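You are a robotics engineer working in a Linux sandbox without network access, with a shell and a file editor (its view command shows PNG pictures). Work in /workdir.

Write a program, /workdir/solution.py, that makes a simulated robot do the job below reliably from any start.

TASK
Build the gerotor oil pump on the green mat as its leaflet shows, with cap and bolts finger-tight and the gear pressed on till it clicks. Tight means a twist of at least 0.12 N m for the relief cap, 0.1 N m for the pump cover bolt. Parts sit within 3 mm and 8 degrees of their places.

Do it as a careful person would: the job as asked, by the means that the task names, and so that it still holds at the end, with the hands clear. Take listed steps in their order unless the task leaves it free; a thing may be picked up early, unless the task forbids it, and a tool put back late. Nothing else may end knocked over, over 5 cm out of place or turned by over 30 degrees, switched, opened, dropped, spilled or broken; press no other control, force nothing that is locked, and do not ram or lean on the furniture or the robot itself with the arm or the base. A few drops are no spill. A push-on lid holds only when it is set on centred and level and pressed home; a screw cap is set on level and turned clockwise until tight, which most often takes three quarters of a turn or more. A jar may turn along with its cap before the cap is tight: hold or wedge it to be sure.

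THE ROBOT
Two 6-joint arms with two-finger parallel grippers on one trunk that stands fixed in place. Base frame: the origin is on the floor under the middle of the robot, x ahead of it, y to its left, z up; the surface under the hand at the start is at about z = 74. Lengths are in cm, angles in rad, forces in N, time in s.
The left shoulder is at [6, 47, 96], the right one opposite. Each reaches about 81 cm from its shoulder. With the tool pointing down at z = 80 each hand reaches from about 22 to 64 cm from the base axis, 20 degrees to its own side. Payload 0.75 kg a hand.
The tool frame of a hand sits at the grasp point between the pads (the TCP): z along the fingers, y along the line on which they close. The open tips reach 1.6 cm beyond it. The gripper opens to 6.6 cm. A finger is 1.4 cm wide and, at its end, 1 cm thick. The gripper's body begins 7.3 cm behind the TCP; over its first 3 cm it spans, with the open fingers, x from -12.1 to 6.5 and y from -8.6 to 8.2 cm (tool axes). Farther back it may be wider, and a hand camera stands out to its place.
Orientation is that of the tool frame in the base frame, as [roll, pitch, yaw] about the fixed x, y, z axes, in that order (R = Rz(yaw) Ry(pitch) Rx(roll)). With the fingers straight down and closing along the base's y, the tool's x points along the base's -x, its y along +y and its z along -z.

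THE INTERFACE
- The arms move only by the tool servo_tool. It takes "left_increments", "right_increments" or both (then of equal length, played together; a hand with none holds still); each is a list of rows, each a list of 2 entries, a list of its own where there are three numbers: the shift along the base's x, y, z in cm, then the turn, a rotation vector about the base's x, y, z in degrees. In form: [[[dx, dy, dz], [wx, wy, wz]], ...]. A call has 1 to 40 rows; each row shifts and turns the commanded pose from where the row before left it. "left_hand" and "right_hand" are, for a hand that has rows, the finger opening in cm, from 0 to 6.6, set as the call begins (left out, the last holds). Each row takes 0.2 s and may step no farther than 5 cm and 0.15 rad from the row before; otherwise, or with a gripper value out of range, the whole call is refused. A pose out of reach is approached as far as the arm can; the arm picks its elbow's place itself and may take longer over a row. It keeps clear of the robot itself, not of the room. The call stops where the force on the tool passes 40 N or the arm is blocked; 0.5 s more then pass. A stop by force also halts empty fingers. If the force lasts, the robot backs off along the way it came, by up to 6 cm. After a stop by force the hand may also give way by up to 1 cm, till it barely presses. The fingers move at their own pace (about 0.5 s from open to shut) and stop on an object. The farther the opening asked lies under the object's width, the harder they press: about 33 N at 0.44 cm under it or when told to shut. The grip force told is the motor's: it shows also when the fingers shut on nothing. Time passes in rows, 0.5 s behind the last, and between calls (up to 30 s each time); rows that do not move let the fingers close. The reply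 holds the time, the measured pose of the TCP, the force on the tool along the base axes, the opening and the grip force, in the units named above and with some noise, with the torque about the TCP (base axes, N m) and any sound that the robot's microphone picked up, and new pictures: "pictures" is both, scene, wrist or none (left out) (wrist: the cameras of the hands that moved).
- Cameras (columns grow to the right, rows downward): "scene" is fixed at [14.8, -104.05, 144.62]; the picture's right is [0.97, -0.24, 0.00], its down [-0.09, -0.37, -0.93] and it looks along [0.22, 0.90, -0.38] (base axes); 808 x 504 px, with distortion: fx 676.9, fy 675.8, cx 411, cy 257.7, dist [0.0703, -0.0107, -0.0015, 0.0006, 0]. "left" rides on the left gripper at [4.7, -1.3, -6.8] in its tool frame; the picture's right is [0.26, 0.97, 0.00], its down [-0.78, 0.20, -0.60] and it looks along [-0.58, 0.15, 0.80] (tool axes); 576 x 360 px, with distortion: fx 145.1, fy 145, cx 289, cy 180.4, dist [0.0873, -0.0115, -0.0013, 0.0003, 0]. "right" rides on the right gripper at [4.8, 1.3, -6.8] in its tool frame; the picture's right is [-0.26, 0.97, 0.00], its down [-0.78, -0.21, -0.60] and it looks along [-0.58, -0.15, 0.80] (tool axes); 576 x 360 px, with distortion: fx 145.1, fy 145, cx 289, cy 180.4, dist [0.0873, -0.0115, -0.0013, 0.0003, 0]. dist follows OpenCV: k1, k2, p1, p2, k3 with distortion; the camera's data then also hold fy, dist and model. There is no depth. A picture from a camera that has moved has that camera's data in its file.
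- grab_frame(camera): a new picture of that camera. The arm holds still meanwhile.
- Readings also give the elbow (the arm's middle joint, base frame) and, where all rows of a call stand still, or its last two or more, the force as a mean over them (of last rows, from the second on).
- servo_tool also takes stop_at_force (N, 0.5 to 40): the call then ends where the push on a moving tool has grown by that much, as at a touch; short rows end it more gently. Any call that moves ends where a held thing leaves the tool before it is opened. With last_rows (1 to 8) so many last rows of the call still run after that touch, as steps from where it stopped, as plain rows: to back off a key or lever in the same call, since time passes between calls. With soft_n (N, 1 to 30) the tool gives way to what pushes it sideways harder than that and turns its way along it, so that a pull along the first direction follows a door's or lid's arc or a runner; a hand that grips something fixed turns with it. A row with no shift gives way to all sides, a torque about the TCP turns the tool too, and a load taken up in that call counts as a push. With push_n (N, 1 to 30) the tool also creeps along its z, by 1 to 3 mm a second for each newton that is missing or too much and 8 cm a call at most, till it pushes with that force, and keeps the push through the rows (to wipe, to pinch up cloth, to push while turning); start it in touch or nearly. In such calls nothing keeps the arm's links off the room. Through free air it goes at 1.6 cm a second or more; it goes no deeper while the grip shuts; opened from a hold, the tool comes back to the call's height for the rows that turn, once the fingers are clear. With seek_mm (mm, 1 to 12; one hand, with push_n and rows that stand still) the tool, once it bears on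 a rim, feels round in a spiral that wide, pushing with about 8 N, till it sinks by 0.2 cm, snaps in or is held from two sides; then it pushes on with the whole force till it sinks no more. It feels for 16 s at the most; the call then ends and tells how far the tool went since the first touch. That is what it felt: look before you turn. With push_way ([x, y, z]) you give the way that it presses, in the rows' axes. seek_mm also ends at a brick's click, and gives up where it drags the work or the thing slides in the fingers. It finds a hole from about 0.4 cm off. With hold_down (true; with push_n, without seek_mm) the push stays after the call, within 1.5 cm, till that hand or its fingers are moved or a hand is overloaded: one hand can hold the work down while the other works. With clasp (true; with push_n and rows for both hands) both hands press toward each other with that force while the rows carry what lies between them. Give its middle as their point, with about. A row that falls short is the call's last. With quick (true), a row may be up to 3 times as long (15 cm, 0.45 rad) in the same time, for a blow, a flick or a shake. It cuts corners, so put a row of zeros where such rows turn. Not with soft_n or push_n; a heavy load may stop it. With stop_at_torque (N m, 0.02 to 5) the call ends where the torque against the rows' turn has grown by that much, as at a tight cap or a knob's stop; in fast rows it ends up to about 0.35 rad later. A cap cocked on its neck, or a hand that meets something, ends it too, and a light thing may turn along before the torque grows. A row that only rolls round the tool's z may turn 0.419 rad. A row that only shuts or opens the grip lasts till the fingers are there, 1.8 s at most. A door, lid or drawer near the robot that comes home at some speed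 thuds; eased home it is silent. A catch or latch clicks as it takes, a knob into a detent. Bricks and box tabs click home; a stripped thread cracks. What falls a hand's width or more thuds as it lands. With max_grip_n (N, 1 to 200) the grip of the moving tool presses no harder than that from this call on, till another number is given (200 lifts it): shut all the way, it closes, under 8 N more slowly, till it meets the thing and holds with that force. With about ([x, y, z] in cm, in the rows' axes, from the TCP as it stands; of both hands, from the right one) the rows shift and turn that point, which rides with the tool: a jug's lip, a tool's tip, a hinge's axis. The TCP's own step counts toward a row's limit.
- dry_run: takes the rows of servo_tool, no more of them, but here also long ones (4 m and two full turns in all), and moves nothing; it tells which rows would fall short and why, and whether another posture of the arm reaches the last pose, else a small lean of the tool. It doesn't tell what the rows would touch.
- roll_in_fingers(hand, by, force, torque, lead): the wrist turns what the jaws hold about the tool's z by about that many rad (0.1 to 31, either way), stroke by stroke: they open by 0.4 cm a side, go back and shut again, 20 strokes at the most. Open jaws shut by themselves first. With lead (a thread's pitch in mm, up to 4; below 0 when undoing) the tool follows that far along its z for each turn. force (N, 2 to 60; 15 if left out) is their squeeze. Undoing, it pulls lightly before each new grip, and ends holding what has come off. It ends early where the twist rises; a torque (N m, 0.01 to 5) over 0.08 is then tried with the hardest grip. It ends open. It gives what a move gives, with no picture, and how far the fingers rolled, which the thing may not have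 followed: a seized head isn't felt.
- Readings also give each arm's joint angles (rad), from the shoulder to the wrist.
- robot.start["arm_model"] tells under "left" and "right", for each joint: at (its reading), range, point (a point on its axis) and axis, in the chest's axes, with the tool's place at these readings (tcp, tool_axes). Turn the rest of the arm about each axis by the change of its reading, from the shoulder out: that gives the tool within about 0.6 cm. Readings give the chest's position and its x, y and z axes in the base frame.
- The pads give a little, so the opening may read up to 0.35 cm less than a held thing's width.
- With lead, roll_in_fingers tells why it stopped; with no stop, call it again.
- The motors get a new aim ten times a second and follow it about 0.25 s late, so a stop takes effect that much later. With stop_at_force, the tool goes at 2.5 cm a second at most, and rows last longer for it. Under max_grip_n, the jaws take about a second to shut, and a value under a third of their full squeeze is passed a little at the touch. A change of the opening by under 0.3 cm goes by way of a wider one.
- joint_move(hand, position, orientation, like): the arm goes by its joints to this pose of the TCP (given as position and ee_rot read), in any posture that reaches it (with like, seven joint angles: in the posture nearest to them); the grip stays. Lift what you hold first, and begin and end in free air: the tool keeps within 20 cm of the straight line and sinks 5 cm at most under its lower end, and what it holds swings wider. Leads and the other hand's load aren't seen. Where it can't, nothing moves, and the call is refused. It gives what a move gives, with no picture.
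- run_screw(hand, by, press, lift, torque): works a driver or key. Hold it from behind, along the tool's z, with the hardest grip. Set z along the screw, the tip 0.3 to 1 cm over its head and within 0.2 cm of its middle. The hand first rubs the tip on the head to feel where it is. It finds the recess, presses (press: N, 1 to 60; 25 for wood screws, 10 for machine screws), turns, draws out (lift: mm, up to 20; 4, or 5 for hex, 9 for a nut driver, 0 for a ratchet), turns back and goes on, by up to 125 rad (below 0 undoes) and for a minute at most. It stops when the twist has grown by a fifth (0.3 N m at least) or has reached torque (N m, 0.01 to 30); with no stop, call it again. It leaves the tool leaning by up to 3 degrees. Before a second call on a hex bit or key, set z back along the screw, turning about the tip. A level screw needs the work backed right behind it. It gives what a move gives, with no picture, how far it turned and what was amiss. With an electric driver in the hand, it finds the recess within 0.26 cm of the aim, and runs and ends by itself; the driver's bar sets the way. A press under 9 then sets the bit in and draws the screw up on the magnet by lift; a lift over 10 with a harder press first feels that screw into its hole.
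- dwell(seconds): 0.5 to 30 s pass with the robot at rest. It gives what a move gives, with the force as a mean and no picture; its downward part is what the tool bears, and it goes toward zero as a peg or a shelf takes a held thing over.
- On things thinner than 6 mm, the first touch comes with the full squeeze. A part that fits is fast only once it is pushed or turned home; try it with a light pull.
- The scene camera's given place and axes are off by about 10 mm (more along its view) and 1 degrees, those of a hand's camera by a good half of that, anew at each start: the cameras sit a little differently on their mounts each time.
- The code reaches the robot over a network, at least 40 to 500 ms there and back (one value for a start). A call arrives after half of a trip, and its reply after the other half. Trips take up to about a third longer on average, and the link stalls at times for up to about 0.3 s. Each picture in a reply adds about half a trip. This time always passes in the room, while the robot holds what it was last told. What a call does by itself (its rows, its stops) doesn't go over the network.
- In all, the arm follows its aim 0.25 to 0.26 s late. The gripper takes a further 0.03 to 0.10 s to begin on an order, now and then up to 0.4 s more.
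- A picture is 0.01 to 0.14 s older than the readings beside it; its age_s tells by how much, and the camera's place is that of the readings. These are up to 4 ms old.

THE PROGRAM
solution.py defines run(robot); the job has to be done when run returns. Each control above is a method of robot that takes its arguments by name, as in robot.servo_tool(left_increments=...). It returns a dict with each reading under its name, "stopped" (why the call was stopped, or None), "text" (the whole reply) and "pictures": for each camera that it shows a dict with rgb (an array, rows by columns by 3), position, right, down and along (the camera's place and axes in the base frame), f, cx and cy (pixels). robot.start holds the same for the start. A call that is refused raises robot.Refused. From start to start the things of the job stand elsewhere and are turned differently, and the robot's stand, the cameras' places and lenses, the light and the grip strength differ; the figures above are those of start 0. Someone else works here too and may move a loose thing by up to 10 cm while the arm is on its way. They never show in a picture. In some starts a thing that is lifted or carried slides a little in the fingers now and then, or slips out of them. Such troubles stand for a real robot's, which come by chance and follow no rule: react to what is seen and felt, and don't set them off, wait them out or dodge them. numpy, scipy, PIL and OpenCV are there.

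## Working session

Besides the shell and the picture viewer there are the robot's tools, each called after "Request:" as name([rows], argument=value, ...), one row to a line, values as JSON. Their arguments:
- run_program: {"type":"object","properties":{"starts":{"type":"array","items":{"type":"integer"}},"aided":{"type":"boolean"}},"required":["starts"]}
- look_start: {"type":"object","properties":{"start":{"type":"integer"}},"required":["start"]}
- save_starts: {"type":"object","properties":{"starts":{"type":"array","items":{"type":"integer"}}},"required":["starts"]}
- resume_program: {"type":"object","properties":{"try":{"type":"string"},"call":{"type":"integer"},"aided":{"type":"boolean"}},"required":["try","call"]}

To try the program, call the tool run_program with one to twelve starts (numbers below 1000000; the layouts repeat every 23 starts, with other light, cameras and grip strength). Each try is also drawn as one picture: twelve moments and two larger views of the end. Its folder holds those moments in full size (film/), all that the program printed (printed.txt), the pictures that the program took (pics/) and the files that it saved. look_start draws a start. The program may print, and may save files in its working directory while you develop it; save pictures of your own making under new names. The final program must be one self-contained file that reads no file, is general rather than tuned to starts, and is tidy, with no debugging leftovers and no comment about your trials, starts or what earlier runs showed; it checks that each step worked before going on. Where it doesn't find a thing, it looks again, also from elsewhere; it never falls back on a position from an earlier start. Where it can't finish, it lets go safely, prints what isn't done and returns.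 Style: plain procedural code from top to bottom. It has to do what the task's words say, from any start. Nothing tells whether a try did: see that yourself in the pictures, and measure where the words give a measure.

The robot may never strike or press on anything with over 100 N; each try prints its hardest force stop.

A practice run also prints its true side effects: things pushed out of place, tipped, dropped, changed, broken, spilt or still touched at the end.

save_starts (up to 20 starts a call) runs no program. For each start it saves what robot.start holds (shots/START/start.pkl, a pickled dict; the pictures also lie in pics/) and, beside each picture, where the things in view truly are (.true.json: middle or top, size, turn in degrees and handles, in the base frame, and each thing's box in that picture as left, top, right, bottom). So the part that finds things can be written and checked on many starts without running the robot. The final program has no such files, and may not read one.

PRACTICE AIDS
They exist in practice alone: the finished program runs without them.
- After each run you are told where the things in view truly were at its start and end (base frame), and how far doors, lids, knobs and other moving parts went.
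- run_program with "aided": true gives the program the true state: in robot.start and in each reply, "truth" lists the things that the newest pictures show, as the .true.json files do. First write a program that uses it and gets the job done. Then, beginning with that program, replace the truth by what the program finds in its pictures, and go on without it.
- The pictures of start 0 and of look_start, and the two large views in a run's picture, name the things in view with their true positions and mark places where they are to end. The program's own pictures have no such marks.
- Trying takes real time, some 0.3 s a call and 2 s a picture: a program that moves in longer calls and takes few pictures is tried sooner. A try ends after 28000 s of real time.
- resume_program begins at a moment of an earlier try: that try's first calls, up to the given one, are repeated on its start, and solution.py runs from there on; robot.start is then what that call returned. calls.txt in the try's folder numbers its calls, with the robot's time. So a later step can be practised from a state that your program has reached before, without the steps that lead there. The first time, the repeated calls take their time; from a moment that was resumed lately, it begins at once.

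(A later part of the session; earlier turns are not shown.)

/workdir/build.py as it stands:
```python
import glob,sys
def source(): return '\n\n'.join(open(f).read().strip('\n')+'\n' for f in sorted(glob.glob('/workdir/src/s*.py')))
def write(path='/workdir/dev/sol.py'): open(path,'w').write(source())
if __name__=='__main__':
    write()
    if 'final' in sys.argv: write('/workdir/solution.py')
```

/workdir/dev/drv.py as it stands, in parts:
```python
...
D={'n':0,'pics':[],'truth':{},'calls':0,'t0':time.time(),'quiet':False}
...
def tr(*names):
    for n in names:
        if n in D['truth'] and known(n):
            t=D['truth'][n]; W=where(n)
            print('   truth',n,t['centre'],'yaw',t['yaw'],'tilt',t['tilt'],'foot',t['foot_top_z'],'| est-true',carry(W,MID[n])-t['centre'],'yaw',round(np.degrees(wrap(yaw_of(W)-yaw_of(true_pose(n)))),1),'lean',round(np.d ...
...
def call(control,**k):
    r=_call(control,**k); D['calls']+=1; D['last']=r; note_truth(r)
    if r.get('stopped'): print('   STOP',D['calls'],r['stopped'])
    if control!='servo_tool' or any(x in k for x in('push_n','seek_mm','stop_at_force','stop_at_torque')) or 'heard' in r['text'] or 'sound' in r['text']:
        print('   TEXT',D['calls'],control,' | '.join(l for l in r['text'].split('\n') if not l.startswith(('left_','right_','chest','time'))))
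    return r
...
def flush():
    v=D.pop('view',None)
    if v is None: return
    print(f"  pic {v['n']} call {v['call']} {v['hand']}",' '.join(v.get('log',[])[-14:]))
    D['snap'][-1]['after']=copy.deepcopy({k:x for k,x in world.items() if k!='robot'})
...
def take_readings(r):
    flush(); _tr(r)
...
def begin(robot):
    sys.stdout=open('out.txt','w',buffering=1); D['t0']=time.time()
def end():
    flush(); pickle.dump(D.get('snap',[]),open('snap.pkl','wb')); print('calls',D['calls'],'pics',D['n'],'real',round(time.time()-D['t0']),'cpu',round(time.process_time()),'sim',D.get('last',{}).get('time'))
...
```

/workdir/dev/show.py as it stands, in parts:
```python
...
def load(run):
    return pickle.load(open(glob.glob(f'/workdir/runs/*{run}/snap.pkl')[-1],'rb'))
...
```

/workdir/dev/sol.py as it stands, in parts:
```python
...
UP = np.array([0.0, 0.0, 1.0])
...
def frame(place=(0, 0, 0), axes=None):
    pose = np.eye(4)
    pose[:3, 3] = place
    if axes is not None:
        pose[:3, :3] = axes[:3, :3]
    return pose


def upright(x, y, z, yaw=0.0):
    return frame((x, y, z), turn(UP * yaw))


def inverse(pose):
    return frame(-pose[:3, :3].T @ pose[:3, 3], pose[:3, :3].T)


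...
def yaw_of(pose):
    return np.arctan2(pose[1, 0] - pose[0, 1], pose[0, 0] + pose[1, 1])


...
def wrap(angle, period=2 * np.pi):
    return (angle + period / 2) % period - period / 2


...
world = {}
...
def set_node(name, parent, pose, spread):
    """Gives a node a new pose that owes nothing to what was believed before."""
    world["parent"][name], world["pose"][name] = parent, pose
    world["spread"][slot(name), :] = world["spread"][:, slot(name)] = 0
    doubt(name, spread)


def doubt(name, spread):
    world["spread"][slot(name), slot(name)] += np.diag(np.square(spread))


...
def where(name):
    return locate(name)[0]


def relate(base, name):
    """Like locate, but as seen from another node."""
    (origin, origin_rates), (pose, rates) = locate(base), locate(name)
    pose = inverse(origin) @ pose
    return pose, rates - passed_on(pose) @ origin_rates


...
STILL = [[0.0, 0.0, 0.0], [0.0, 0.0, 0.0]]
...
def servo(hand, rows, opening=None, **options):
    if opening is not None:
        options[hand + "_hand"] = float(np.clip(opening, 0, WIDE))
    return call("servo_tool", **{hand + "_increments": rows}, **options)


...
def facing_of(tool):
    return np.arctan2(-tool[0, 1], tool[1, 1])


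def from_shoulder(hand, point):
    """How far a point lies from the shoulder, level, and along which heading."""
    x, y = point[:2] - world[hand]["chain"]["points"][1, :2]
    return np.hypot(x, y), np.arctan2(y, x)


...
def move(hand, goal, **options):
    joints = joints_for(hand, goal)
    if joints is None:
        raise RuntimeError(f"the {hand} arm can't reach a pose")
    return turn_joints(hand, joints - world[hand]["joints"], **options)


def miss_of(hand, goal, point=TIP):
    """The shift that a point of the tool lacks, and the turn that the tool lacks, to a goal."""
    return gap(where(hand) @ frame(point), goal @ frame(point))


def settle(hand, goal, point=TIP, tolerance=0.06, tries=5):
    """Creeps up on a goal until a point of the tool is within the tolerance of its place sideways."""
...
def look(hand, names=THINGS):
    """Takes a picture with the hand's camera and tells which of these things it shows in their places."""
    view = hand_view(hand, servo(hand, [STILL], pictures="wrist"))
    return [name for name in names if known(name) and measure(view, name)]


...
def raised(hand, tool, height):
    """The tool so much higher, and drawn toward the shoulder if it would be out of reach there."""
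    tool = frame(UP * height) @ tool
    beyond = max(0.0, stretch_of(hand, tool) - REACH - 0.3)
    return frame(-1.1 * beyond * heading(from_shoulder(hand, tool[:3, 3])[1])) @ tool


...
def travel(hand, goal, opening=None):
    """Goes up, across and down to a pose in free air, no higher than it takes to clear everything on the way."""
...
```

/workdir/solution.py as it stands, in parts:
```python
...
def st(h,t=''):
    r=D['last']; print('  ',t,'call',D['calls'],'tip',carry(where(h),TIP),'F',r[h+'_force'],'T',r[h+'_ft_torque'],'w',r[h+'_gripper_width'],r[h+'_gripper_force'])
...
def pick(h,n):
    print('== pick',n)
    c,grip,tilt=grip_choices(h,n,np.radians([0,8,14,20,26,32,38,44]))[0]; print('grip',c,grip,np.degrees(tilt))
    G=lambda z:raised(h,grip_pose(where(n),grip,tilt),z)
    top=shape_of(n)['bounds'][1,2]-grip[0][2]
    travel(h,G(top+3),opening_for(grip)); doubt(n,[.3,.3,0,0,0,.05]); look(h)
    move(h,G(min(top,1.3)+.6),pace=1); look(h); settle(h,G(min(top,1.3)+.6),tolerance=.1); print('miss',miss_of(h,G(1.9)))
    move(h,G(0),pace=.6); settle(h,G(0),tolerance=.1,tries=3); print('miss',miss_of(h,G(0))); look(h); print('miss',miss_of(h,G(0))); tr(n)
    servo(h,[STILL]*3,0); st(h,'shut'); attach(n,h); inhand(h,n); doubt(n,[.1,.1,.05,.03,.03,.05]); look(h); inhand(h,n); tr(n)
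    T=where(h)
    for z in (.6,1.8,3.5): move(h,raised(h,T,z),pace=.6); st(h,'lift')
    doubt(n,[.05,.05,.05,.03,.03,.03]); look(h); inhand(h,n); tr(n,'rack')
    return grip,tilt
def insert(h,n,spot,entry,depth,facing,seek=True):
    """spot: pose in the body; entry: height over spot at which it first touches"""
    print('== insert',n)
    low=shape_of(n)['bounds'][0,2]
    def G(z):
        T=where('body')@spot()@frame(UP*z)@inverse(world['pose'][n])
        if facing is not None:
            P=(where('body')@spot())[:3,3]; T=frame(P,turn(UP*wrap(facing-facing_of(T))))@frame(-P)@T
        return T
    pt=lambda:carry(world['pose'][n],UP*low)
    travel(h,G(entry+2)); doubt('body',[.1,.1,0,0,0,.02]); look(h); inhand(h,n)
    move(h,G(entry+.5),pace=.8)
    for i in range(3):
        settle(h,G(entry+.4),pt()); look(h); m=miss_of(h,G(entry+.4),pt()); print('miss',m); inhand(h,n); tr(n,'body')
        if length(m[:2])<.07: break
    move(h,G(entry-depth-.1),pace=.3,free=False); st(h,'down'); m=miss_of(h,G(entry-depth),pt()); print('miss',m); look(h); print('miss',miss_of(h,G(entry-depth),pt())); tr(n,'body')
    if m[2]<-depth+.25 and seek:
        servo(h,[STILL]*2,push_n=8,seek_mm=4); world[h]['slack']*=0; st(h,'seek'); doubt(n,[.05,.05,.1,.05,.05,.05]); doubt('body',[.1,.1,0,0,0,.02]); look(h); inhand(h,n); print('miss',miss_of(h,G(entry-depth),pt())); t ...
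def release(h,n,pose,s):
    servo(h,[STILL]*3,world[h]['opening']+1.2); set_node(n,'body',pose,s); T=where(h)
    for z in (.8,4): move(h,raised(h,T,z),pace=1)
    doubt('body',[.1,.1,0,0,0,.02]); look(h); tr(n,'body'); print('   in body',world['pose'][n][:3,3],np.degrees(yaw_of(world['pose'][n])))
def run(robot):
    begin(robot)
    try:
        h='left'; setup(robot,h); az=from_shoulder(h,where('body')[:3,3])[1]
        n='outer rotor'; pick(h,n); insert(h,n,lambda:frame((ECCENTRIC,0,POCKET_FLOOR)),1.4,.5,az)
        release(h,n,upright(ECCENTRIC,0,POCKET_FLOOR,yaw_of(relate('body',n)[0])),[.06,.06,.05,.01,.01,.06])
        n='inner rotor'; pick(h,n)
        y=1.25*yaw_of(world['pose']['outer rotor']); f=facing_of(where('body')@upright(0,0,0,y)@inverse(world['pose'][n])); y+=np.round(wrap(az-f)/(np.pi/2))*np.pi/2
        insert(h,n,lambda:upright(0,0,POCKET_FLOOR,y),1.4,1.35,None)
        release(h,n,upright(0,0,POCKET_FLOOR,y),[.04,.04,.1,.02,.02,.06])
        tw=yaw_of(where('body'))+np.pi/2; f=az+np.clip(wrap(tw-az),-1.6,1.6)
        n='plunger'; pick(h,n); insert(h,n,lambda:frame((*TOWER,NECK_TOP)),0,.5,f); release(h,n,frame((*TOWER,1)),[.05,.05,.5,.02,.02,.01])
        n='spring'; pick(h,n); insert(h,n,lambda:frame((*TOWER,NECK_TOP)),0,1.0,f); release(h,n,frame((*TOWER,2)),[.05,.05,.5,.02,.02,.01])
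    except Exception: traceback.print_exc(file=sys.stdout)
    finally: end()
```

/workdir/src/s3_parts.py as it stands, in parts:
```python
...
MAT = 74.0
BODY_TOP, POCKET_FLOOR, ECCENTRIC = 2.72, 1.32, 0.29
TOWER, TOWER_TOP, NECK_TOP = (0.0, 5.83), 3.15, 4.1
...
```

```bash
cd /workdir && sed -i 's/ [a-z 12]*:0.00\/0\/0//g' runs/011_start6/out.txt; cut -c1-230 runs/011_start6/out.txt
```

```text
mount 0.9578057072894592 [ 4.86 -1.28 -7.27]
[-0.45 -0.57  0.69  1.62 -0.63 -0.78] [0.01 0.01 0.  ]
  pic 0 call 9 left body:0.73/329/0 cover:0.82/7/0 outer rotor:0.63/123/0 gear:0.73/156/1 rack:0.92/219/1 cap:0.74/51/0 inner rotor:0.51/170/0 bolt 1:0.78/43/0 bolt 2:0.61/37/0 spring:0.91/14/0
[-0.39 -0.44  0.67  1.54 -0.7  -0.71] [-0.    0.   -0.14]
== pick outer rotor
grip 0.2762757848570616 (array([0. , 0. , 0.6]), np.float64(0.6283185307179586), 5.5) 0.0
  pic 1 call 11 left body:0.74/242/0 cover:0.69/51/1 outer rotor:0.54/54/0 gear:0.71/157/0 rack:0.82/129/4 cap:0.74/106/1 inner rotor:0.57/134/0 bolt 1:0.71/26/0 bolt 2:0.54/23/1 spring:0.31/26/0
  pic 2 call 14 left body:0.78/9/2 cover:0.73/180/1 outer rotor:0.64/210/1 gear:0.10/25/0
miss [ 0.07 -0.02  0.46  0.    0.    0.  ]
  pic 3 call 16 left body:0.18/11/2 cover:0.70/178/1 outer rotor:0.61/225/0
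miss [ 0.08 -0.05 -0.02 -0.    0.    0.  ]
miss [ 0.04 -0.02  0.    0.    0.   -0.  ]
   truth outer rotor [46.3, 26.2, 74.7] yaw -68.0 tilt 0 foot [74.0, 75.4] | est-true [-0.02  0.   -0.  ] yaw 0.2 lean 0.0 
  pic 4 call 18 left body:0.03/75/0 cover:0.69/169/0 outer rotor:0.58/241/1
   shut call 19 tip [46.27 26.18 74.59] F [-6.5, 3.3, 6.5] T [0.13, -0.04, -0.03] w 5.5 32.9
   in hand outer rotor [0.2  0.03 2.27] axis [-0. -0. -1.] sd [0.02 0.02 0.03 0.   0.   0.01]
   in hand outer rotor [0.21 0.   2.24] axis [-0.01  0.   -1.  ] sd [0.02 0.02 0.03 0.01 0.01 0.01]
   truth outer rotor [46.3, 26.2, 74.7] yaw -68.0 tilt 0 foot [74.0, 75.4] | est-true [-0.02 -0.01  0.01] yaw 0.2 lean 0.6 
  pic 5 call 20 left body:0.05/93/0 cover:0.71/120/0 outer rotor:0.61/233/0
   lift call 21 tip [46.12 26.29 74.64] F [-1.0, 1.1, -9.1] T [-0.12, -0.21, -0.01] w 5.5 32.8
   lift call 22 tip [46.27 26.11 76.31] F [4.7, -2.6, -9.3] T [-0.2, -0.34, -0.03] w 5.5 33.2
   lift call 23 tip [46.36 26.07 78.14] F [-2.1, 1.3, -9.6] T [-0.11, -0.37, -0.04] w 5.5 33.2
   in hand outer rotor [0.22 0.   2.23] axis [-0.01 -0.01 -1.  ] sd [0.02 0.02 0.03 0.01 0.01 0.01]
   truth outer rotor [46.4, 26.1, 78.3] yaw -68.0 tilt 0 foot [77.6, 79.0] | est-true [-0.02 -0.05  0.07] yaw 0.4 lean 0.6 
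== insert outer rotor
  pic 6 call 24 left body:0.70/37/0 cover:0.73/120/0 outer rotor:0.56/228/0 gear:0.04/41/0
   in hand outer rotor [ 0.22 -0.    2.22] axis [-0.01 -0.01 -1.  ] sd [0.01 0.01 0.02 0.01 0.01 0.01]
  pic 7 call 28 left body:0.66/361/1 cover:0.76/101/0 outer rotor:0.60/228/0 cap:0.74/53/0
miss [ 0.05 -0.02  0.   -0.   -0.    0.  ]
   in hand outer rotor [0.22 0.   2.23] axis [-0.01 -0.01 -1.  ] sd [0.01 0.01 0.02 0.01 0.01 0.01]
   truth outer rotor [45.8, 6.2, 77.8] yaw -82.0 tilt 1 foot [77.1, 78.5] | est-true [ 0.04  0.02 -0.02] yaw 0.2 lean 0.1 
   truth body [45.1, 7.0, 76.0] yaw 30.0 tilt 0 foot [74.0, 78.1] | est-true [ 0.06 -0.1   0.02] yaw -0.5 lean 0.1 
  pic 8 call 35 left body:0.61/356/0 cover:0.73/65/0 outer rotor:0.60/229/0 cap:0.89/19/0
   down call 36 tip [45.94  6.19 77.07] F [5.7, -6.5, 1.8] T [0.31, 0.19, -0.02] w 5.5 32.8
miss [-0.03  0.01 -0.32  0.01  0.01 -0.  ]
miss [-0.04 -0.01 -0.27  0.01  0.   -0.  ]
   truth outer rotor [45.9, 6.2, 77.2] yaw -82.0 tilt 1 foot [76.4, 77.9] | est-true [ 0.02  0.01 -0.05] yaw 0.4 lean 0.5 
   truth body [45.1, 7.0, 76.0] yaw 30.0 tilt 0 foot [74.0, 78.1] | est-true [ 0.06 -0.1   0.02] yaw -0.5 lean 0.1 
  pic 9 call 37 left body:0.60/380/0 cover:0.75/46/0 outer rotor:0.56/228/0 cap:0.91/18/0
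   TEXT 38 servo_tool left joints allow a turn about the tool's z of: [2.967, -2.967] | the left tool went since the first touch: [-1.14, -0.23, 0.01]
   seek call 38 tip [44.94  5.86 76.87] F [10.2, -11.0, 11.9] T [0.17, 0.02, 0.16] w 5.48 33.3
   in hand outer rotor [0.22 0.01 2.24] axis [-0.02 -0.   -1.  ] sd [0.02 0.02 0.04 0.01 0.01 0.01]
miss [ 0.97  0.34 -0.09  0.03  0.03 -0.02]
   truth outer rotor [44.9, 5.9, 77.0] yaw -81.0 tilt 3 foot [76.1, 77.9] | est-true [-0.   -0.01 -0.02] yaw 0.4 lean 2.3 
   truth body [44.2, 6.7, 76.0] yaw 30.0 tilt 0 foot [74.0, 78.1] | est-true [0.96 0.21 0.02] yaw -0.4 lean 0.1 
  pic 10 call 39 left body:0.15/375/1 cover:0.71/45/0 outer rotor:0.60/207/0 cap:0.93/4/0
   truth outer rotor [44.9, 5.9, 76.1] yaw -80.0 tilt 0 foot [75.4, 76.8] | est-true [ 0.96  0.28 -0.11] yaw -0.6 lean 0.1 
   truth body [44.2, 6.7, 76.0] yaw 30.0 tilt 0 foot [74.0, 78.1] | est-true [0.93 0.18 0.02] yaw -0.5 lean 0.1 
   in body [0.29 0.   1.32] -110.13351533887915
== pick inner rotor
grip 0.2604357779402927 (array([0. , 0. , 2.1]), np.float64(0.4188790204786391), 1.2) 0.0
  pic 11 call 43 left body:0.75/429/32 cover:0.69/131/0 outer rotor:0.41/193/25 rack:0.55/22/8 plunger:0.80/18/2
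  pic 12 call 46 left body:0.79/14/11 rack:0.57/111/7 inner rotor:0.60/102/0 bolt 1:0.66/31/1
  pic 13 call 48 left body:0.47/27/2 gear:0.02/38/0 rack:0.65/96/1 cap:0.17/63/2 inner rotor:0.52/135/0 plunger:0.63/45/1
miss [-0.21  0.08 -0.23  0.02  0.01 -0.01]
miss [ 0.07 -0.07 -0.06 -0.01 -0.   -0.  ]
miss [ 0.09 -0.1  -0.   -0.   -0.    0.  ]
   truth inner rotor [32.5, 25.1, 78.2] yaw -65.0 tilt 0 foot [74.9, 81.5] | est-true [-0.05  0.08  0.  ] yaw 0.9 lean 0.0 
  pic 14 call 55 left body:0.29/128/0 outer rotor:0.12/69/2 gear:0.11/73/1 rack:0.60/87/0 cap:0.06/72/0 inner rotor:0.52/143/1 plunger:0.75/47/2
   shut call 56 tip [32.35 25.27 78.07] F [0.2, 0.5, 6.9] T [0.24, 0.28, 0.03] w 1.09 32.9
   in hand inner rotor [ 0.04 -0.01  3.74] axis [ 0.  0. -1.] sd [0.02 0.02 0.04 0.   0.   0.01]
   in hand inner rotor [0.05 0.02 3.71] axis [-0.   -0.01 -1.  ] sd [0.03 0.03 0.06 0.01 0.01 0.02]
   truth inner rotor [32.5, 25.1, 78.2] yaw -65.0 tilt 0 foot [74.9, 81.5] | est-true [-0.02  0.09 -0.01] yaw 0.7 lean 0.8 
  pic 15 call 57 left body:0.05/116/0 outer rotor:0.07/68/0 gear:0.13/73/0 rack:0.64/127/1 cap:0.65/72/3 inner rotor:0.44/90/0 plunger:0.73/47/0 spring:0.54/33/4
   lift call 58 tip [32.42 25.25 78.48] F [-0.3, 0.4, -9.5] T [-0.14, -0.14, 0.07] w 1.09 33.0
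   lift call 59 tip [32.35 25.27 79.8 ] F [-0.8, 0.7, -11.2] T [-0.25, -0.25, 0.02] w 1.09 32.7
   lift call 60 tip [32.36 25.23 81.57] F [-2.6, 1.7, -9.9] T [-0.22, -0.27, 0.01] w 1.09 33.3
   in hand inner rotor [0.04 0.03 3.72] axis [-0.   -0.03 -1.  ] sd [0.02 0.02 0.06 0.01 0.01 0.02]
   truth inner rotor [32.5, 25.0, 81.8] yaw -65.0 tilt 0 foot [78.5, 85.1] | est-true [0.02 0.13 0.  ] yaw 0.7 lean 1.4 
== insert inner rotor
  pic 16 call 61 gear:0.02/17/0 rack:0.71/117/0 cap:0.76/54/1 inner rotor:0.60/90/0 plunger:0.64/39/2
   in hand inner rotor [0.05 0.04 3.72] axis [-0.   -0.03 -1.  ] sd [0.02 0.02 0.06 0.01 0.01 0.01]
  pic 17 call 65 left body:0.77/376/3 outer rotor:0.54/124/3 rack:0.67/91/4 inner rotor:0.49/89/0 spring:0.72/40/2
miss [-0.07 -0.01 -0.05  0.    0.    0.  ]
   in hand inner rotor [0.05 0.04 3.71] axis [-0.   -0.03 -1.  ] sd [0.02 0.01 0.05 0.01 0.01 0.01]
   truth inner rotor [44.8, 5.8, 79.5] yaw -109.0 tilt 2 foot [76.1, 82.8] | est-true [ 0.02 -0.01 -0.15] yaw 1.0 lean 0.2 
   truth body [44.2, 6.7, 76.0] yaw 30.0 tilt 0 foot [74.0, 78.1] | est-true [ 0.07 -0.07  0.03] yaw -0.1 lean 0.1 
  pic 18 call 71 left body:0.74/355/0 outer rotor:0.58/119/0 gear:0.00/3/0 rack:0.63/89/1 inner rotor:0.43/90/0 spring:0.65/40/0
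miss [ 0.01 -0.03  0.05 -0.    0.    0.  ]
   in hand inner rotor [0.05 0.04 3.71] axis [-0.   -0.03 -1.  ] sd [0.02 0.01 0.05 0.01 0.01 0.01]
   truth inner rotor [44.7, 5.9, 79.3] yaw -108.0 tilt 2 foot [76.0, 82.7] | est-true [ 0.04 -0.09 -0.05] yaw -0.0 lean 0.2 
   truth body [44.2, 6.7, 76.0] yaw 30.0 tilt 0 foot [74.0, 78.1] | est-true [ 0.07 -0.08  0.03] yaw -0.1 lean 0.1 
  pic 19 call 74 left body:0.72/347/1 outer rotor:0.59/120/0 gear:0.61/5/0 rack:0.63/91/0 inner rotor:0.47/89/0 spring:0.65/40/0
   down call 75 tip [44.73  5.91 77.59] F [3.2, -4.4, 3.3] T [0.29, 0.18, -0.06] w 1.09 33.2
miss [ 0.04  0.02 -0.2  -0.    0.    0.  ]
miss [ 0.02 -0.01 -0.13  0.    0.   -0.  ]
   truth inner rotor [44.7, 5.8, 77.8] yaw -108.0 tilt 2 foot [74.4, 81.1] | est-true [ 0.04  0.   -0.12] yaw 0.3 lean 0.1 
   truth body [44.2, 6.7, 76.0] yaw 30.0 tilt 0 foot [74.0, 78.1] | est-true [ 0.08 -0.07  0.03] yaw -0.0 lean 0.1 
  pic 20 call 76 left body:0.68/331/0 outer rotor:0.60/108/0 gear:0.56/8/0 rack:0.59/88/0 inner rotor:0.61/79/0 plunger:0.32/7/1 spring:0.57/41/0
   truth inner rotor [44.7, 5.8, 77.6] yaw -108.0 tilt 0 foot [74.3, 80.9] | est-true [ 0.04 -0.04 -0.11] yaw 0.9 lean 0.8 
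   truth body [44.2, 6.7, 76.0] yaw 30.0 tilt 0 foot [74.0, 78.1] | est-true [ 0.07 -0.09  0.03] yaw -0.1 lean 0.1 
   in body [-0.02  0.02  1.31] -137.00237175096024
== pick plunger
grip 0.7167375927420495 (array([0.  , 0.  , 0.65]), np.float64(0.6283185307179586), 1.2) 8.0
  pic 21 call 80 left body:0.80/366/0 outer rotor:0.60/174/0 gear:0.66/51/1 rack:0.72/93/0 inner rotor:0.74/120/1 spring:0.71/39/1
  pic 22 call 84 left body:0.66/241/2 outer rotor:0.55/102/2 rack:0.39/50/0 cap:0.81/41/0 inner rotor:0.72/58/1 plunger:0.59/42/1
  pic 23 call 86 left body:0.62/193/1 outer rotor:0.54/56/2 rack:0.33/53/0 cap:0.80/49/0 inner rotor:0.82/11/0 plunger:0.56/45/0
miss [0.06 0.16 0.11 0.01 0.   0.01]
miss [-0.07 -0.02  0.06  0.    0.01  0.  ]
miss [-0.03  0.02  0.1   0.    0.    0.  ]
   truth plunger [30.6, -6.2, 74.8] yaw -97.0 tilt 0 foot [74.0, 75.6] | est-true [ 0.08 -0.15 -0.03] yaw 0.2 lean 0.0 
  pic 24 call 95 left body:0.60/134/1 outer rotor:0.49/8/1 rack:0.27/46/0 cap:0.76/52/0 plunger:0.58/47/2
   shut call 96 tip [30.66 -6.39 74.51] F [-7.6, 19.1, 2.6] T [-0.32, -0.22, -0.02] w 1.04 33.2
   in hand plunger [0.28 0.03 2.2 ] axis [-0.14  0.   -0.99] sd [0.03 0.03 0.04 0.   0.   0.07]
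   in hand plunger [ 0.32 -0.02  2.2 ] axis [-0.14 -0.02 -0.99] sd [0.04 0.05 0.06 0.02 0.02 0.08]
   truth plunger [30.6, -6.2, 74.8] yaw -97.0 tilt 0 foot [74.0, 75.6] | est-true [ 0.01 -0.17 -0.04] yaw 0.2 lean 1.2 
  pic 25 call 97 left body:0.60/134/1 outer rotor:0.60/8/0 rack:0.26/46/0 cap:0.88/22/0 plunger:0.56/21/1
   lift call 98 tip [30.54 -6.12 74.51] F [2.5, -6.0, -5.2] T [-0.15, -0.08, -0.03] w 1.04 33.0
   lift call 99 tip [30.66 -6.41 75.84] F [-1.9, 3.6, -8.1] T [-0.3, -0.15, -0.03] w 1.04 32.6
   lift call 100 tip [30.73 -6.46 78.06] F [4.0, -10.3, -7.0] T [-0.29, -0.21, 0.0] w 1.04 33.3
   in hand plunger [0.29 0.03 2.21] axis [-0.13 -0.05 -0.99] sd [0.04 0.04 0.07 0.03 0.02 0.09]
   truth plunger [30.6, -6.3, 78.4] yaw -97.0 tilt 0 foot [77.6, 79.2] | est-true [ 0.11 -0.14 -0.06] yaw 0.1 lean 3.1 
== insert plunger
  pic 26 call 101 left body:0.67/238/0 outer rotor:0.60/95/0 rack:0.37/54/0 cap:0.91/21/0 inner rotor:0.78/45/0 plunger:0.71/21/1
   in hand plunger [0.28 0.04 2.23] axis [-0.12 -0.06 -0.99] sd [0.03 0.04 0.07 0.02 0.02 0.09]
  pic 27 call 105 left body:0.74/356/1 cover:0.41/16/1 outer rotor:0.59/183/1 rack:0.67/207/2 inner rotor:0.59/148/1 bolt 1:0.78/57/0 bolt 2:0.73/55/1 plunger:0.52/21/0
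miss [-0.   -0.    0.08  0.    0.    0.  ]
   in hand plunger [0.28 0.03 2.24] axis [-0.12 -0.05 -0.99] sd [0.03 0.03 0.06 0.02 0.02 0.09]
   truth plunger [41.8, 10.8, 79.3] yaw 9.0 tilt 4 foot [78.5, 80.2] | est-true [ 0.09  0.06 -0.08] yaw 0.8 lean 0.1 
   truth body [44.2, 6.7, 76.0] yaw 30.0 tilt 0 foot [74.0, 78.1] | est-true [ 0.11 -0.05  0.04] yaw -0.0 lean 0.1 
  pic 28 call 108 left body:0.68/335/0 cover:0.68/26/0 outer rotor:0.56/191/1 rack:0.70/194/0 inner rotor:0.56/163/1 bolt 1:0.73/63/1 bolt 2:0.62/60/0 plunger:0.53/21/0
   down call 109 tip [41.98 10.84 78.41] F [1.3, 0.0, 7.1] T [0.25, 0.25, 0.09] w 1.04 33.5
miss [-0.08  0.03 -0.24  0.    0.    0.01]
miss [-0.07 -0.   -0.2   0.    0.    0.01]
   truth plunger [41.8, 10.8, 78.7] yaw 9.0 tilt 4 foot [77.9, 79.5] | est-true [ 0.16  0.05 -0.11] yaw 0.5 lean 0.1 
   truth body [44.2, 6.7, 76.0] yaw 30.0 tilt 0 foot [74.0, 78.1] | est-true [ 0.12 -0.06  0.04] yaw -0.0 lean 0.1 
  pic 29 call 110 left body:0.68/305/0 cover:0.68/30/0 outer rotor:0.58/187/1 rack:0.70/187/1 inner rotor:0.61/166/1 bolt 1:0.72/64/0 bolt 2:0.63/69/0 plunger:0.26/19/0
   truth plunger [41.8, 10.8, 75.4] yaw 8.0 tilt 0 foot [74.6, 76.2] | est-true [ 0.06  0.05 -0.9 ] yaw 21.9 lean 0.3 
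   truth body [44.2, 6.7, 76.0] yaw 30.0 tilt 0 foot [74.0, 78.1] | est-true [ 0.11 -0.04  0.04] yaw -0.1 lean 0.1 
   in body [-0.03  5.82 -0.29] -4.952573200670622e-05
== pick spring
grip 0.2676208876921934 (array([0.  , 0.  , 1.35]), np.float64(0.6283185307179586), 1.1) 0.0
  pic 30 call 114 left body:0.75/386/0 cover:0.73/60/1 outer rotor:0.59/182/0 rack:0.68/214/1 inner rotor:0.63/127/0 bolt 1:0.74/54/0 bolt 2:0.74/50/0 plunger:0.65/4/7
  pic 31 call 117 left body:0.75/125/0 cover:0.78/64/1 gear:0.65/64/0 rack:0.86/143/2 bolt 1:0.66/15/3 bolt 2:0.73/54/0 spring:0.79/27/0
  pic 32 call 119 left body:0.68/82/0 cover:0.66/21/1 gear:0.63/71/1 rack:0.86/134/0 bolt 1:0.57/23/2 bolt 2:0.66/55/1 spring:0.70/31/0
miss [ 0.05 -0.03  0.41  0.    0.    0.  ]
miss [ 0.03  0.09 -0.03  0.    0.   -0.  ]
miss [ 0.04  0.06 -0.02  0.   -0.   -0.  ]
   truth spring [32.5, 5.5, 76.1] yaw -90.0 tilt 0 foot [74.9, 77.3] | est-true [-0.06  0.07  0.01] yaw 0.0 lean 0.0 
  pic 33 call 126 left body:0.68/79/0 gear:0.64/82/0 rack:0.86/118/0 inner rotor:0.03/25/0 bolt 1:0.62/3/0 bolt 2:0.61/58/1 spring:0.78/33/0
   shut call 127 tip [32.44  5.54 76.23] F [-0.5, 0.6, 4.3] T [-0.03, 0.09, 0.03] w 0.95 33.5
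   in hand spring [0.21 0.02 2.99] axis [ 0. -0. -1.] sd [0.02 0.02 0.03 0.   0.   0.07]
   in hand spring [ 0.16 -0.01  3.01] axis [-0.   -0.01 -1.  ] sd [0.06 0.06 0.05 0.03 0.02 0.08]
   truth spring [32.5, 5.6, 76.1] yaw -90.0 tilt 1 foot [74.9, 77.3] | est-true [-0.07 -0.08  0.01] yaw 0.0 lean 0.6 
  pic 34 call 128 left body:0.68/82/1 gear:0.65/59/0 rack:0.86/115/1 inner rotor:0.04/34/0 bolt 2:0.59/58/1 spring:0.63/10/0
   lift call 129 tip [32.35  5.65 76.25] F [4.0, -5.6, -9.2] T [-0.44, -0.27, -0.07] w 0.95 33.5
   lift call 130 tip [32.27  5.81 77.84] F [-0.5, 1.3, -7.7] T [-0.29, -0.23, 0.0] w 0.95 33.6
   lift call 131 tip [32.5   5.53 79.8 ] F [-0.7, 2.3, -7.3] T [-0.31, -0.23, -0.04] w 0.95 33.4
   in hand spring [ 0.03 -0.01  3.01] axis [ 0.05 -0.02 -1.  ] sd [0.03 0.04 0.07 0.02 0.02 0.09]
   truth spring [32.6, 5.4, 79.7] yaw -90.0 tilt 1 foot [78.5, 80.9] | est-true [-0.05 -0.03  0.01] yaw 0.2 lean 3.4 
== insert spring
  pic 35 call 132 left body:0.74/126/0 cover:0.80/60/1 gear:0.63/30/0 rack:0.87/137/1 bolt 1:0.71/30/2 bolt 2:0.71/51/0 spring:0.64/24/4
   in hand spring [ 0.04 -0.    3.01] axis [ 0.05 -0.02 -1.  ] sd [0.02 0.03 0.07 0.02 0.01 0.09]
  pic 36 call 135 left body:0.75/392/0 cover:0.76/23/0 outer rotor:0.61/192/0 rack:0.70/220/1 inner rotor:0.65/122/0 bolt 1:0.83/49/0 bolt 2:0.79/44/1 plunger:0.18/6/0 spring:0.70/24/1
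miss [ 0.08  0.04  0.07 -0.    0.    0.  ]
   in hand spring [0.03 0.01 3.01] axis [ 0.06 -0.01 -1.  ] sd [0.02 0.03 0.07 0.01 0.01 0.09]
   truth spring [41.8, 10.8, 79.7] yaw 9.0 tilt 3 foot [78.4, 80.9] | est-true [ 0.01  0.02 -0.08] yaw 0.9 lean 0.2 
   truth body [44.2, 6.7, 76.0] yaw 30.0 tilt 0 foot [74.0, 78.1] | est-true [ 0.1  -0.05  0.03] yaw -0.2 lean 0.1 
  pic 37 call 142 left body:0.70/383/0 cover:0.46/72/0 outer rotor:0.62/189/0 rack:0.73/198/1 inner rotor:0.63/134/0 bolt 1:0.77/54/0 bolt 2:0.74/51/0 plunger:0.47/6/0 spring:0.69/24/0
miss [ 0.    0.07 -0.04  0.    0.01  0.  ]
   in hand spring [0.03 0.01 3.01] axis [ 0.06 -0.01 -1.  ] sd [0.02 0.02 0.06 0.01 0.01 0.09]
   truth spring [41.8, 10.8, 79.8] yaw 9.0 tilt 3 foot [78.5, 81.0] | est-true [ 0.08 -0.   -0.08] yaw 0.8 lean 0.4 
   truth body [44.2, 6.7, 76.0] yaw 30.0 tilt 0 foot [74.0, 78.1] | est-true [ 0.11 -0.05  0.03] yaw -0.2 lean 0.1 
  pic 38 call 144 left body:0.71/392/2 cover:0.42/71/0 outer rotor:0.63/189/0 rack:0.72/201/0 inner rotor:0.65/130/0 bolt 1:0.80/54/0 bolt 2:0.70/51/0 plunger:0.49/7/0 spring:0.76/24/0
miss [ 0.06 -0.04  0.09 -0.    0.01 -0.  ]
   in hand spring [0.03 0.01 3.01] axis [ 0.06 -0.01 -1.  ] sd [0.02 0.02 0.06 0.01 0.01 0.09]
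   truth spring [41.8, 10.9, 79.6] yaw 10.0 tilt 3 foot [78.4, 80.9] | est-true [ 0.03  0.01 -0.01] yaw -0.0 lean 0.4 
   truth body [44.2, 6.7, 76.0] yaw 30.0 tilt 0 foot [74.0, 78.1] | est-true [ 0.11 -0.05  0.03] yaw -0.2 lean 0.0 
  pic 39 call 148 left body:0.71/378/0 cover:0.48/69/0 outer rotor:0.63/188/0 rack:0.73/198/0 inner rotor:0.67/133/0 bolt 1:0.78/54/0 bolt 2:0.70/51/0 plunger:0.28/7/0 spring:0.79/24/0
   down call 149 tip [41.85 10.86 78.45] F [-1.9, 1.3, 4.3] T [0.27, 0.21, 0.0] w 0.95 33.4
miss [-0.01 -0.05 -0.02 -0.    0.   -0.  ]
miss [-0.01 -0.08  0.04 -0.    0.   -0.  ]
   truth spring [41.9, 10.9, 78.3] yaw 10.0 tilt 3 foot [77.1, 79.5] | est-true [ 0.    0.04 -0.05] yaw -0.0 lean 0.2 
   truth body [44.2, 6.7, 76.0] yaw 30.0 tilt 0 foot [74.0, 78.1] | est-true [ 0.11 -0.05  0.04] yaw -0.2 lean 0.0 
  pic 40 call 150 left body:0.69/310/0 cover:0.41/103/0 outer rotor:0.61/189/0 rack:0.74/187/0 inner rotor:0.63/157/0 bolt 1:0.74/54/0 bolt 2:0.63/61/0 spring:0.56/16/0
   truth spring [41.8, 10.8, 77.4] yaw 9.0 tilt 0 foot [76.2, 78.6] | est-true [ 0.16 -0.01 -0.33] yaw 20.8 lean 1.6 
   truth body [44.2, 6.7, 76.0] yaw 30.0 tilt 0 foot [74.0, 78.1] | est-true [ 0.1  -0.05  0.04] yaw -0.2 lean 0.0 
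   in body [0.02 5.76 1.88] 0.0002302954106382849
  pic 41 call 154 left body:0.78/363/0 cover:0.74/70/0 outer rotor:0.61/186/0 rack:0.72/217/0 inner rotor:0.67/108/0 bolt 1:0.81/43/0 bolt 2:0.80/45/0 spring:0.60/28/4
calls 154 pics 42 real 349 cpu 41 sim 294.8
```

```bash
cd /workdir && tail -3 runs/011_start6/calls.txt | cut -c1-200
sed -i 's/BODY_TOP, POCKET_FLOOR, ECCENTRIC = 2.72, 1.32, 0.29/BODY_TOP, POCKET_FLOOR, ECCENTRIC = 2.76, 1.38, 0.29/' src/s3_parts.py && python3 build.py && cat >> dev/drv.py <<'E'
def resume(robot,run,call):
    import glob
    S=pickle.load(open(glob.glob(f'/workdir/runs/*{run}/snap.pkl')[-1],'rb')); s=[s for s in S if s['call']<=call][-1]
    world.clear(); world.update(s['after'],robot=robot); D['calls']=call; sol.take_readings(robot.start); D['last']=robot.start
E
python3 - <<'E'
s=open('dev/drv.py').read()
s=s.replace("""' '.join(v.get('log',[])[-14:]))""","""' '.join(x for x in v.get('log',[])[-14:] if not x.endswith(':0.00/0/0') and (not D.get('only') or x.split(':')[0] in D['only'])))""")
open('dev/drv.py','w').write(s)
s=open('solution.py').read()
s=s[:s.index('def run')].replace("[.1,.1,.05,.03,.03,.05]","[.1,.1,.05,.01,.01,.05]").replace("[.05,.05,.05,.03,.03,.03]","[.03,.03,.03,.01,.01,.02]").replace("print('== pick',n)","print('== pick',n); D['only']=['body',n,'cover']")
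a=s.index("    move(h,G(entry-depth-.1)"); b=s.index("def release")
s=s[:a]+'''    for k in range(4):
        z=where(h)[2,3]; move(h,G(max(entry-depth-.1,entry-.3-k*.5)),pace=.3,free=False); st(h,'down'); m=miss_of(h,G(entry-depth),pt()); print('miss',m)
        if m[2]>-.08 or (k and z-where(h)[2,3]<.05): break
    look(h); print('miss',miss_of(h,G(entry-depth),pt())); tr(n,'body')
def put(h,n,xy):
    print('== put',n); T=where(h); P=where(n); az=from_shoulder(h,np.array(xy))[1]
    S=upright(*xy,74,yaw_of(P)+wrap(az-facing_of(T))); G=lambda z:frame(UP*z)@S@inverse(world['pose'][n])
    travel(h,G(2)); look(h); move(h,G(.4),pace=.8); settle(h,G(.4),tolerance=.2)
    for k in range(3):
        z=where(h)[2,3]; move(h,G(-.15),pace=.3,free=False); st(h,'down'); print('miss',miss_of(h,G(0)))
        if k and z-where(h)[2,3]<.05: break
    look(h); tr(n); servo(h,[STILL]*3,world[h]['opening']+1.2); P=where(n); set_node(n,None,upright(*P[:2,3],74,yaw_of(P)),[.3,.3,.02,.002,.002,.1]); T=where(h)
    for z in (.8,4): move(h,raised(h,T,z),pace=1)
    look(h); tr(n)
'''+s[b:]+'''def run(robot):
    begin(robot)
    try:
        resume(robot,'011_start6',154); h='left'; az=from_shoulder(h,where('body')[:3,3])[1]
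        for n,z in (('plunger',.6),('spring',2.2)): set_node(n,'body',frame((*TOWER,z)),[.04,.04,.03,.01,.01,.01])
        tw=yaw_of(where('body'))+np.pi/2; f=az+np.clip(wrap(tw-az),-1.,1.)
        n='cap'; pick(h,n); put(h,n,(44,24)); pick(h,n); insert(h,n,lambda:frame((*TOWER,NECK_TOP)),0.5,1.4,f)
        for i in range(3):
            r=sol.call('roll_in_fingers',hand=h,by=6.3,force=20,torque=.16,lead=1.5); world[h]['slack']*=0; st(h,'roll')
            if i==0: set_node(n,'body',relate('body',n)[0],[.05,.05,.3,.01,.01,.3])
            doubt('body',[.2,.2,0,0,0,.1]); doubt(n,[0,0,.2,0,0,.4]); look(h); tr(n,'body','spring')
    except Exception: traceback.print_exc(file=sys.stdout)
    finally: end()
'''
open('solution.py','w').write(s)
E
```

```text
152 291.9 s servo_tool
153 293.7 s servo_tool
154 294.8 s servo_tool
```

Request:
resume_program(try="011_start6", call=154, aided=true)

```text
start 6: the program ran to its end; ended at 573 s after 65 calls; force stops 0; side effects: none; picture: runs/012_start6/film.png
truly, at the start (base frame, cm): pump body middle [45.1, 7.0, 76.0], turned 30.0 degrees; outer rotor middle [46.3, 26.2, 74.7], turned -68.0 degrees; inner rotor with shaft middle [32.5, 25.1, 78.2], turned -65.0 degrees; pump cover middle [59.0, 27.4, 75.0], turned 179.0 degrees; brass relief plunger middle [30.6, -6.2, 74.8], turned -97.0 degrees; red relief spring middle [32.5, 5.5, 76.1], turned -90.0 degrees; pump cover bolt middle [32.5, 17.0, 75.8], turned -90.0 degrees; pump cover bolt middle [32.5, 11.5, 75.8], turned -90.0 degrees; relief cap middle [36.9, -11.1, 74.9], turned -17.0 degrees; drive gear middle [45.5, -9.2, 74.9], turned 98.0 degrees; fuel injector middle [37.8, -17.2, 78.3], turned -90.0 degrees; fuel injector middle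 [37.8, -22.2, 78.3], turned -90.0 degrees; injector grommet middle [31.0, -16.8, 74.7], turned -90.0 degrees; injector grommet middle [31.0, -21.8, 74.7], turned -90.0 degrees; fuel injector middle [37.8, -27.2, 78.3], turned -90.0 degrees; injector grommet middle [31.0, -26.8, 74.7], turned -90.0 degrees
truly, at the end (base frame, cm): pump body middle [44.6, 6.8, 76.0], turned 32.0 degrees; outer rotor middle [45.3, 6.1, 76.1], turned -72.0 degrees; inner rotor with shaft middle [32.4, 25.1, 78.2], turned -65.0 degrees; pump cover middle [59.0, 27.4, 75.0], turned 179.0 degrees; brass relief plunger middle [30.6, -6.2, 74.8], turned -97.0 degrees; red relief spring middle [32.5, 5.6, 76.1], turned -90.0 degrees; pump cover bolt middle [32.5, 17.0, 75.8], turned -90.0 degrees; pump cover bolt middle [32.5, 11.5, 75.8], turned -90.0 degrees; relief cap middle [42.1, 10.9, 78.7], turned 28.0 degrees; drive gear middle [45.5, -9.2, 74.9], turned 98.0 degrees; fuel injector middle [37.8, -17.2, 78.3], turned -90.0 degrees; injector grommet middle [31.0, -16.8, 74.7], turned -90.0 degrees; fuel injector middle [37.8, -32.2, 78.3], turned -90.0 degrees; rail spacer middle [31.0, -37.3, 76.0], turned -90.0 degrees; fuel injector middle [37.8, -27.2, 78.3], turned -90.0 degrees; rail spacer middle [31.0, -42.5, 76.0], turned -90.0 degrees
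```

```bash
cd /workdir && cut -c1-330 $(ls -d runs/* | tail -1)/out.txt
```

```text
== pick cap
grip 1.8154375516008123 (array([0. , 0. , 0.4]), np.float64(5.235987755982989), 2.17) 26.0
  pic 0 call 157 left body:0.56/41/10 cap:0.69/115/5
  pic 1 call 159 left body:0.59/25/0 cap:0.69/115/1
miss [-0.03 -0.07  0.08  0.    0.    0.  ]
miss [ 0.01  0.09 -0.03  0.   -0.    0.  ]
miss [-0.05  0.16 -0.22  0.    0.    0.01]
   truth cap [36.9, -11.1, 74.9] yaw -17.0 tilt 0 foot [74.0, 75.9] | est-true [-0.3   0.14  0.  ] yaw 1.6 lean 0.1 
  pic 2 call 166 left body:0.41/6/0 cap:0.66/112/0
   shut call 167 tip [ 36.76 -11.34  74.81] F [6.9, -15.1, -0.6] T [0.36, 0.12, 0.05] w 2.11 33.0
   in hand cap [0.92 0.15 2.26] axis [-0.45 -0.   -0.89] sd [0.04 0.05 0.04 0.   0.   0.01]
   in hand cap [0.78 0.   2.3 ] axis [-0.45 -0.   -0.9 ] sd [0.04 0.05 0.04 0.01 0.01 0.03]
   truth cap [36.9, -11.2, 75.0] yaw -16.0 tilt 0 foot [74.0, 75.9] | est-true [-0.33  0.06 -0.07] yaw 0.5 lean 0.2 
  pic 3 call 168 left cap:0.58/85/4
   lift call 169 tip [ 36.7  -11.21  74.78] F [9.1, -17.3, -4.0] T [-0.34, -0.12, -0.06] w 2.11 33.1
   lift call 170 tip [ 36.58 -10.92  75.56] F [2.2, -3.8, -7.1] T [-0.29, -0.16, -0.09] w 2.11 33.2
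   lift call 171 tip [ 36.72 -11.57  78.33] F [2.5, -6.2, -8.3] T [-0.28, -0.18, -0.06] w 2.11 33.5
   in hand cap [0.71 0.01 2.36] axis [-0.43 -0.01 -0.9 ] sd [0.04 0.04 0.04 0.01 0.01 0.02]
   truth cap [36.8, -11.5, 78.6] yaw -16.0 tilt 0 foot [77.6, 79.5] | est-true [-0.25  0.09 -0.17] yaw -0.1 lean 1.0 
== put cap
  pic 4 call 172 left body:0.63/31/3 cap:0.59/81/2
  pic 5 call 176 left body:0.21/146/16 cap:0.70/81/1
   down call 179 tip [44.16 23.87 74.85] F [-9.0, 5.9, 5.9] T [0.06, 0.09, 0.02] w 2.11 32.8
miss [-0.06  0.05  0.03  0.    0.   -0.  ]
   down call 180 tip [44.29 23.89 74.86] F [-11.3, 6.8, 6.8] T [-0.19, -0.24, 0.04] w 2.11 33.3
miss [-0.18  0.03  0.02  0.    0.01 -0.01]
   truth cap [44.4, 23.9, 75.0] yaw -1.0 tilt 0 foot [74.0, 75.9] | est-true [-0.01  0.08 -0.17] yaw -0.3 lean 0.6 
  pic 6 call 181 left body:0.22/148/15 cap:0.60/81/0
   truth cap [44.4, 23.9, 74.9] yaw -1.0 tilt 0 foot [74.0, 75.9] | est-true [-0.05  0.02  0.05] yaw 0.2 lean 0.0 
== pick cap
grip 0.2512690382274723 (array([0. , 0. , 0.4]), np.float64(5.235987755982989), 2.17) 0.0
  pic 7 call 185 left body:0.16/251/7 cover:0.87/58/1 cap:0.74/111/0
  pic 8 call 187 left body:0.07/115/2 cap:0.78/84/0
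  pic 9 call 189 left body:0.15/107/7 cap:0.74/101/0
miss [-0.01  0.01 -0.09  0.    0.    0.  ]
miss [-0.04 -0.    0.1  -0.    0.   -0.01]
miss [-0.05  0.    0.04 -0.    0.01 -0.  ]
   truth cap [44.4, 23.9, 74.9] yaw -1.0 tilt 0 foot [74.0, 75.9] | est-true [-0.01 -0.05  0.04] yaw 0.4 lean 0.0 
  pic 10 call 193 left body:0.09/191/4 cap:0.69/105/0
   shut call 194 tip [44.48 23.74 74.42] F [-0.4, 0.8, -0.9] T [-0.08, -0.21, -0.02] w 2.11 33.2
   in hand cap [0.32 0.05 2.1 ] axis [-0.  0. -1.] sd [0.03 0.03 0.04 0.   0.   0.01]
   in hand cap [0.28 0.01 2.12] axis [-0. -0. -1.] sd [0.03 0.02 0.05 0.01 0.01 0.02]
   truth cap [44.4, 23.8, 75.0] yaw -1.0 tilt 0 foot [74.1, 76.0] | est-true [ 0.05 -0.02 -0.03] yaw 0.5 lean 0.3 
  pic 11 call 195 left body:0.16/227/5 cap:0.63/78/1
   lift call 196 tip [44.47 23.73 74.62] F [6.4, -4.0, -8.5] T [-0.17, -0.29, -0.05] w 2.11 33.2
   lift call 197 tip [44.5  23.73 76.25] F [9.5, -6.0, -8.4] T [-0.15, -0.33, -0.08] w 2.11 32.9
   lift call 198 tip [44.34 23.73 77.89] F [-3.0, 0.6, -8.1] T [-0.16, -0.33, 0.01] w 2.11 33.8
   in hand cap [0.26 0.02 2.14] axis [-0.   -0.01 -1.  ] sd [0.02 0.02 0.04 0.01 0.01 0.02]
   truth cap [44.3, 23.8, 78.5] yaw -1.0 tilt 0 foot [77.5, 79.5] | est-true [ 0.04  0.01 -0.07] yaw 0.7 lean 0.3 
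== insert cap
  pic 12 call 199 left body:0.15/206/7 cap:0.69/78/0
   in hand cap [0.26 0.03 2.15] axis [-0.   -0.01 -1.  ] sd [0.02 0.02 0.03 0.01 0.01 0.02]
  pic 13 call 202 left body:0.13/306/3 cap:0.61/80/1
miss [ 0.04  0.04  0.04  0.01 -0.01 -0.  ]
   in hand cap [0.27 0.04 2.16] axis [-0.01 -0.   -1.  ] sd [0.02 0.02 0.03 0.01 0.01 0.01]
   truth cap [41.8, 10.8, 80.0] yaw 40.0 tilt 1 foot [79.0, 80.9] | est-true [ 0.07 -0.02 -0.1 ] yaw 1.1 lean 0.7 
   truth body [45.4, 6.7, 76.0] yaw 30.0 tilt 0 foot [74.0, 78.1] | est-true [-1.07 -0.09  0.04] yaw 0.1 lean 0.0 
  pic 14 call 209 left body:0.13/264/6 cap:0.64/80/0
   down call 210 tip [42.02 10.72 79.28] F [3.1, -2.0, 4.1] T [0.19, 0.26, 0.0] w 2.11 32.8
miss [-0.05  0.08 -1.6   0.    0.01  0.  ]
   down call 211 tip [42.   10.76 78.52] F [-2.5, 2.9, 7.0] T [0.29, 0.33, 0.03] w 2.11 33.3
miss [-0.02  0.04 -0.84  0.    0.01 -0.01]
   down call 212 tip [42.03 10.72 78.5 ] F [0.8, -0.9, 16.7] T [0.45, 0.17, 0.03] w 2.11 32.8
miss [-0.05  0.08 -0.82  0.01  0.    0.  ]
miss [-0.05  0.11 -0.84  0.01  0.    0.  ]
   truth cap [41.9, 10.8, 79.0] yaw 40.0 tilt 1 foot [78.1, 80.0] | est-true [ 0.05 -0.08 -0.02] yaw 0.8 lean 0.5 
   truth body [45.4, 6.7, 76.1] yaw 30.0 tilt 0 foot [74.0, 78.1] | est-true [-1.07 -0.09 -0.06] yaw 0.1 lean 0.0 
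  pic 15 call 213 left body:0.12/266/6 cap:0.66/81/0
   STOP 214 the arm has no room for the strokes
   TEXT 214 roll_in_fingers fingers rolled: 3.718 | strokes: 5 | stopped: the arm has no room for the strokes
   roll call 214 tip [42.67 10.88 78.45] F [-1.5, 3.1, 0.3] T [-0.37, 0.01, 0.0] w 2.2 18.9
   truth cap [42.8, 10.8, 78.8] yaw 171.0 tilt 0 foot [77.8, 79.7] | est-true [ 0.83 -0.12  0.12] yaw -1.2 lean 1.2 
   truth body [45.3, 6.6, 76.1] yaw 31.0 tilt 0 foot [74.0, 78.1] | est-true [ 0.02 -0.09 -0.06] yaw -0.2 lean 0.0 
   truth spring [32.5, 5.6, 76.1] yaw -90.0 tilt 0 foot [74.9, 77.3] | est-true [10.31  5.07  1.32] yaw 120.8 lean 0.2 
  pic 16 call 215 left body:0.77/245/14 cover:0.69/75/3 cap:0.25/98/7
   STOP 216 the arm has no room for the strokes
   TEXT 216 roll_in_fingers fingers rolled: 3.072 | strokes: 5 | stopped: the arm has no room for the strokes
   roll call 216 tip [42.58 10.8  74.74] F [-0.9, 2.2, 6.1] T [-0.3, 0.65, -0.14] w 2.52 19.4
   truth cap [42.2, 11.2, 78.8] yaw 25.0 tilt 1 foot [77.8, 79.8] | est-true [ 0.99 -0.2   0.12] yaw 143.6 lean 1.2 
   truth body [44.6, 7.0, 76.2] yaw 29.0 tilt 1 foot [74.0, 78.4] | est-true [ 0.19 -0.2  -0.16] yaw 0.5 lean 0.0 
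   truth spring [32.5, 5.6, 76.1] yaw -90.0 tilt 0 foot [74.9, 77.3] | est-true [9.87 5.42 1.32] yaw 119.5 lean 0.2 
  pic 17 call 217 left body:0.62/211/14 cap:0.33/98/14
   STOP 218 the force on the tool changed by as much as was asked; the commanded pose is now the measured one
   TEXT 218 roll_in_fingers stopped: the force on the tool changed by as much as was asked; the commanded pose is now the measured one | fingers rolled: 0.017 | strokes: 1
   roll call 218 tip [42.33 10.77 74.21] F [-7.7, 9.4, 0.7] T [-0.27, -0.24, 0.0] w 6.57 0.0
   truth cap [42.1, 10.9, 78.7] yaw 28.0 tilt 0 foot [77.7, 79.6] | est-true [ 1.   -0.06  0.22] yaw 142.7 lean 1.2 
   truth body [44.6, 6.8, 76.0] yaw 32.0 tilt 0 foot [74.0, 78.1] | est-true [ 0.25 -0.1   0.04] yaw -0.4 lean 0.0 
   truth spring [32.5, 5.6, 76.1] yaw -90.0 tilt 0 foot [74.9, 77.3] | est-true [9.77 5.23 1.32] yaw 121.6 lean 0.2 
  pic 18 call 219 left body:0.48/219/3 cap:0.22/118/15
calls 219 pics 19 real 273 cpu 23 sim 573.0
```

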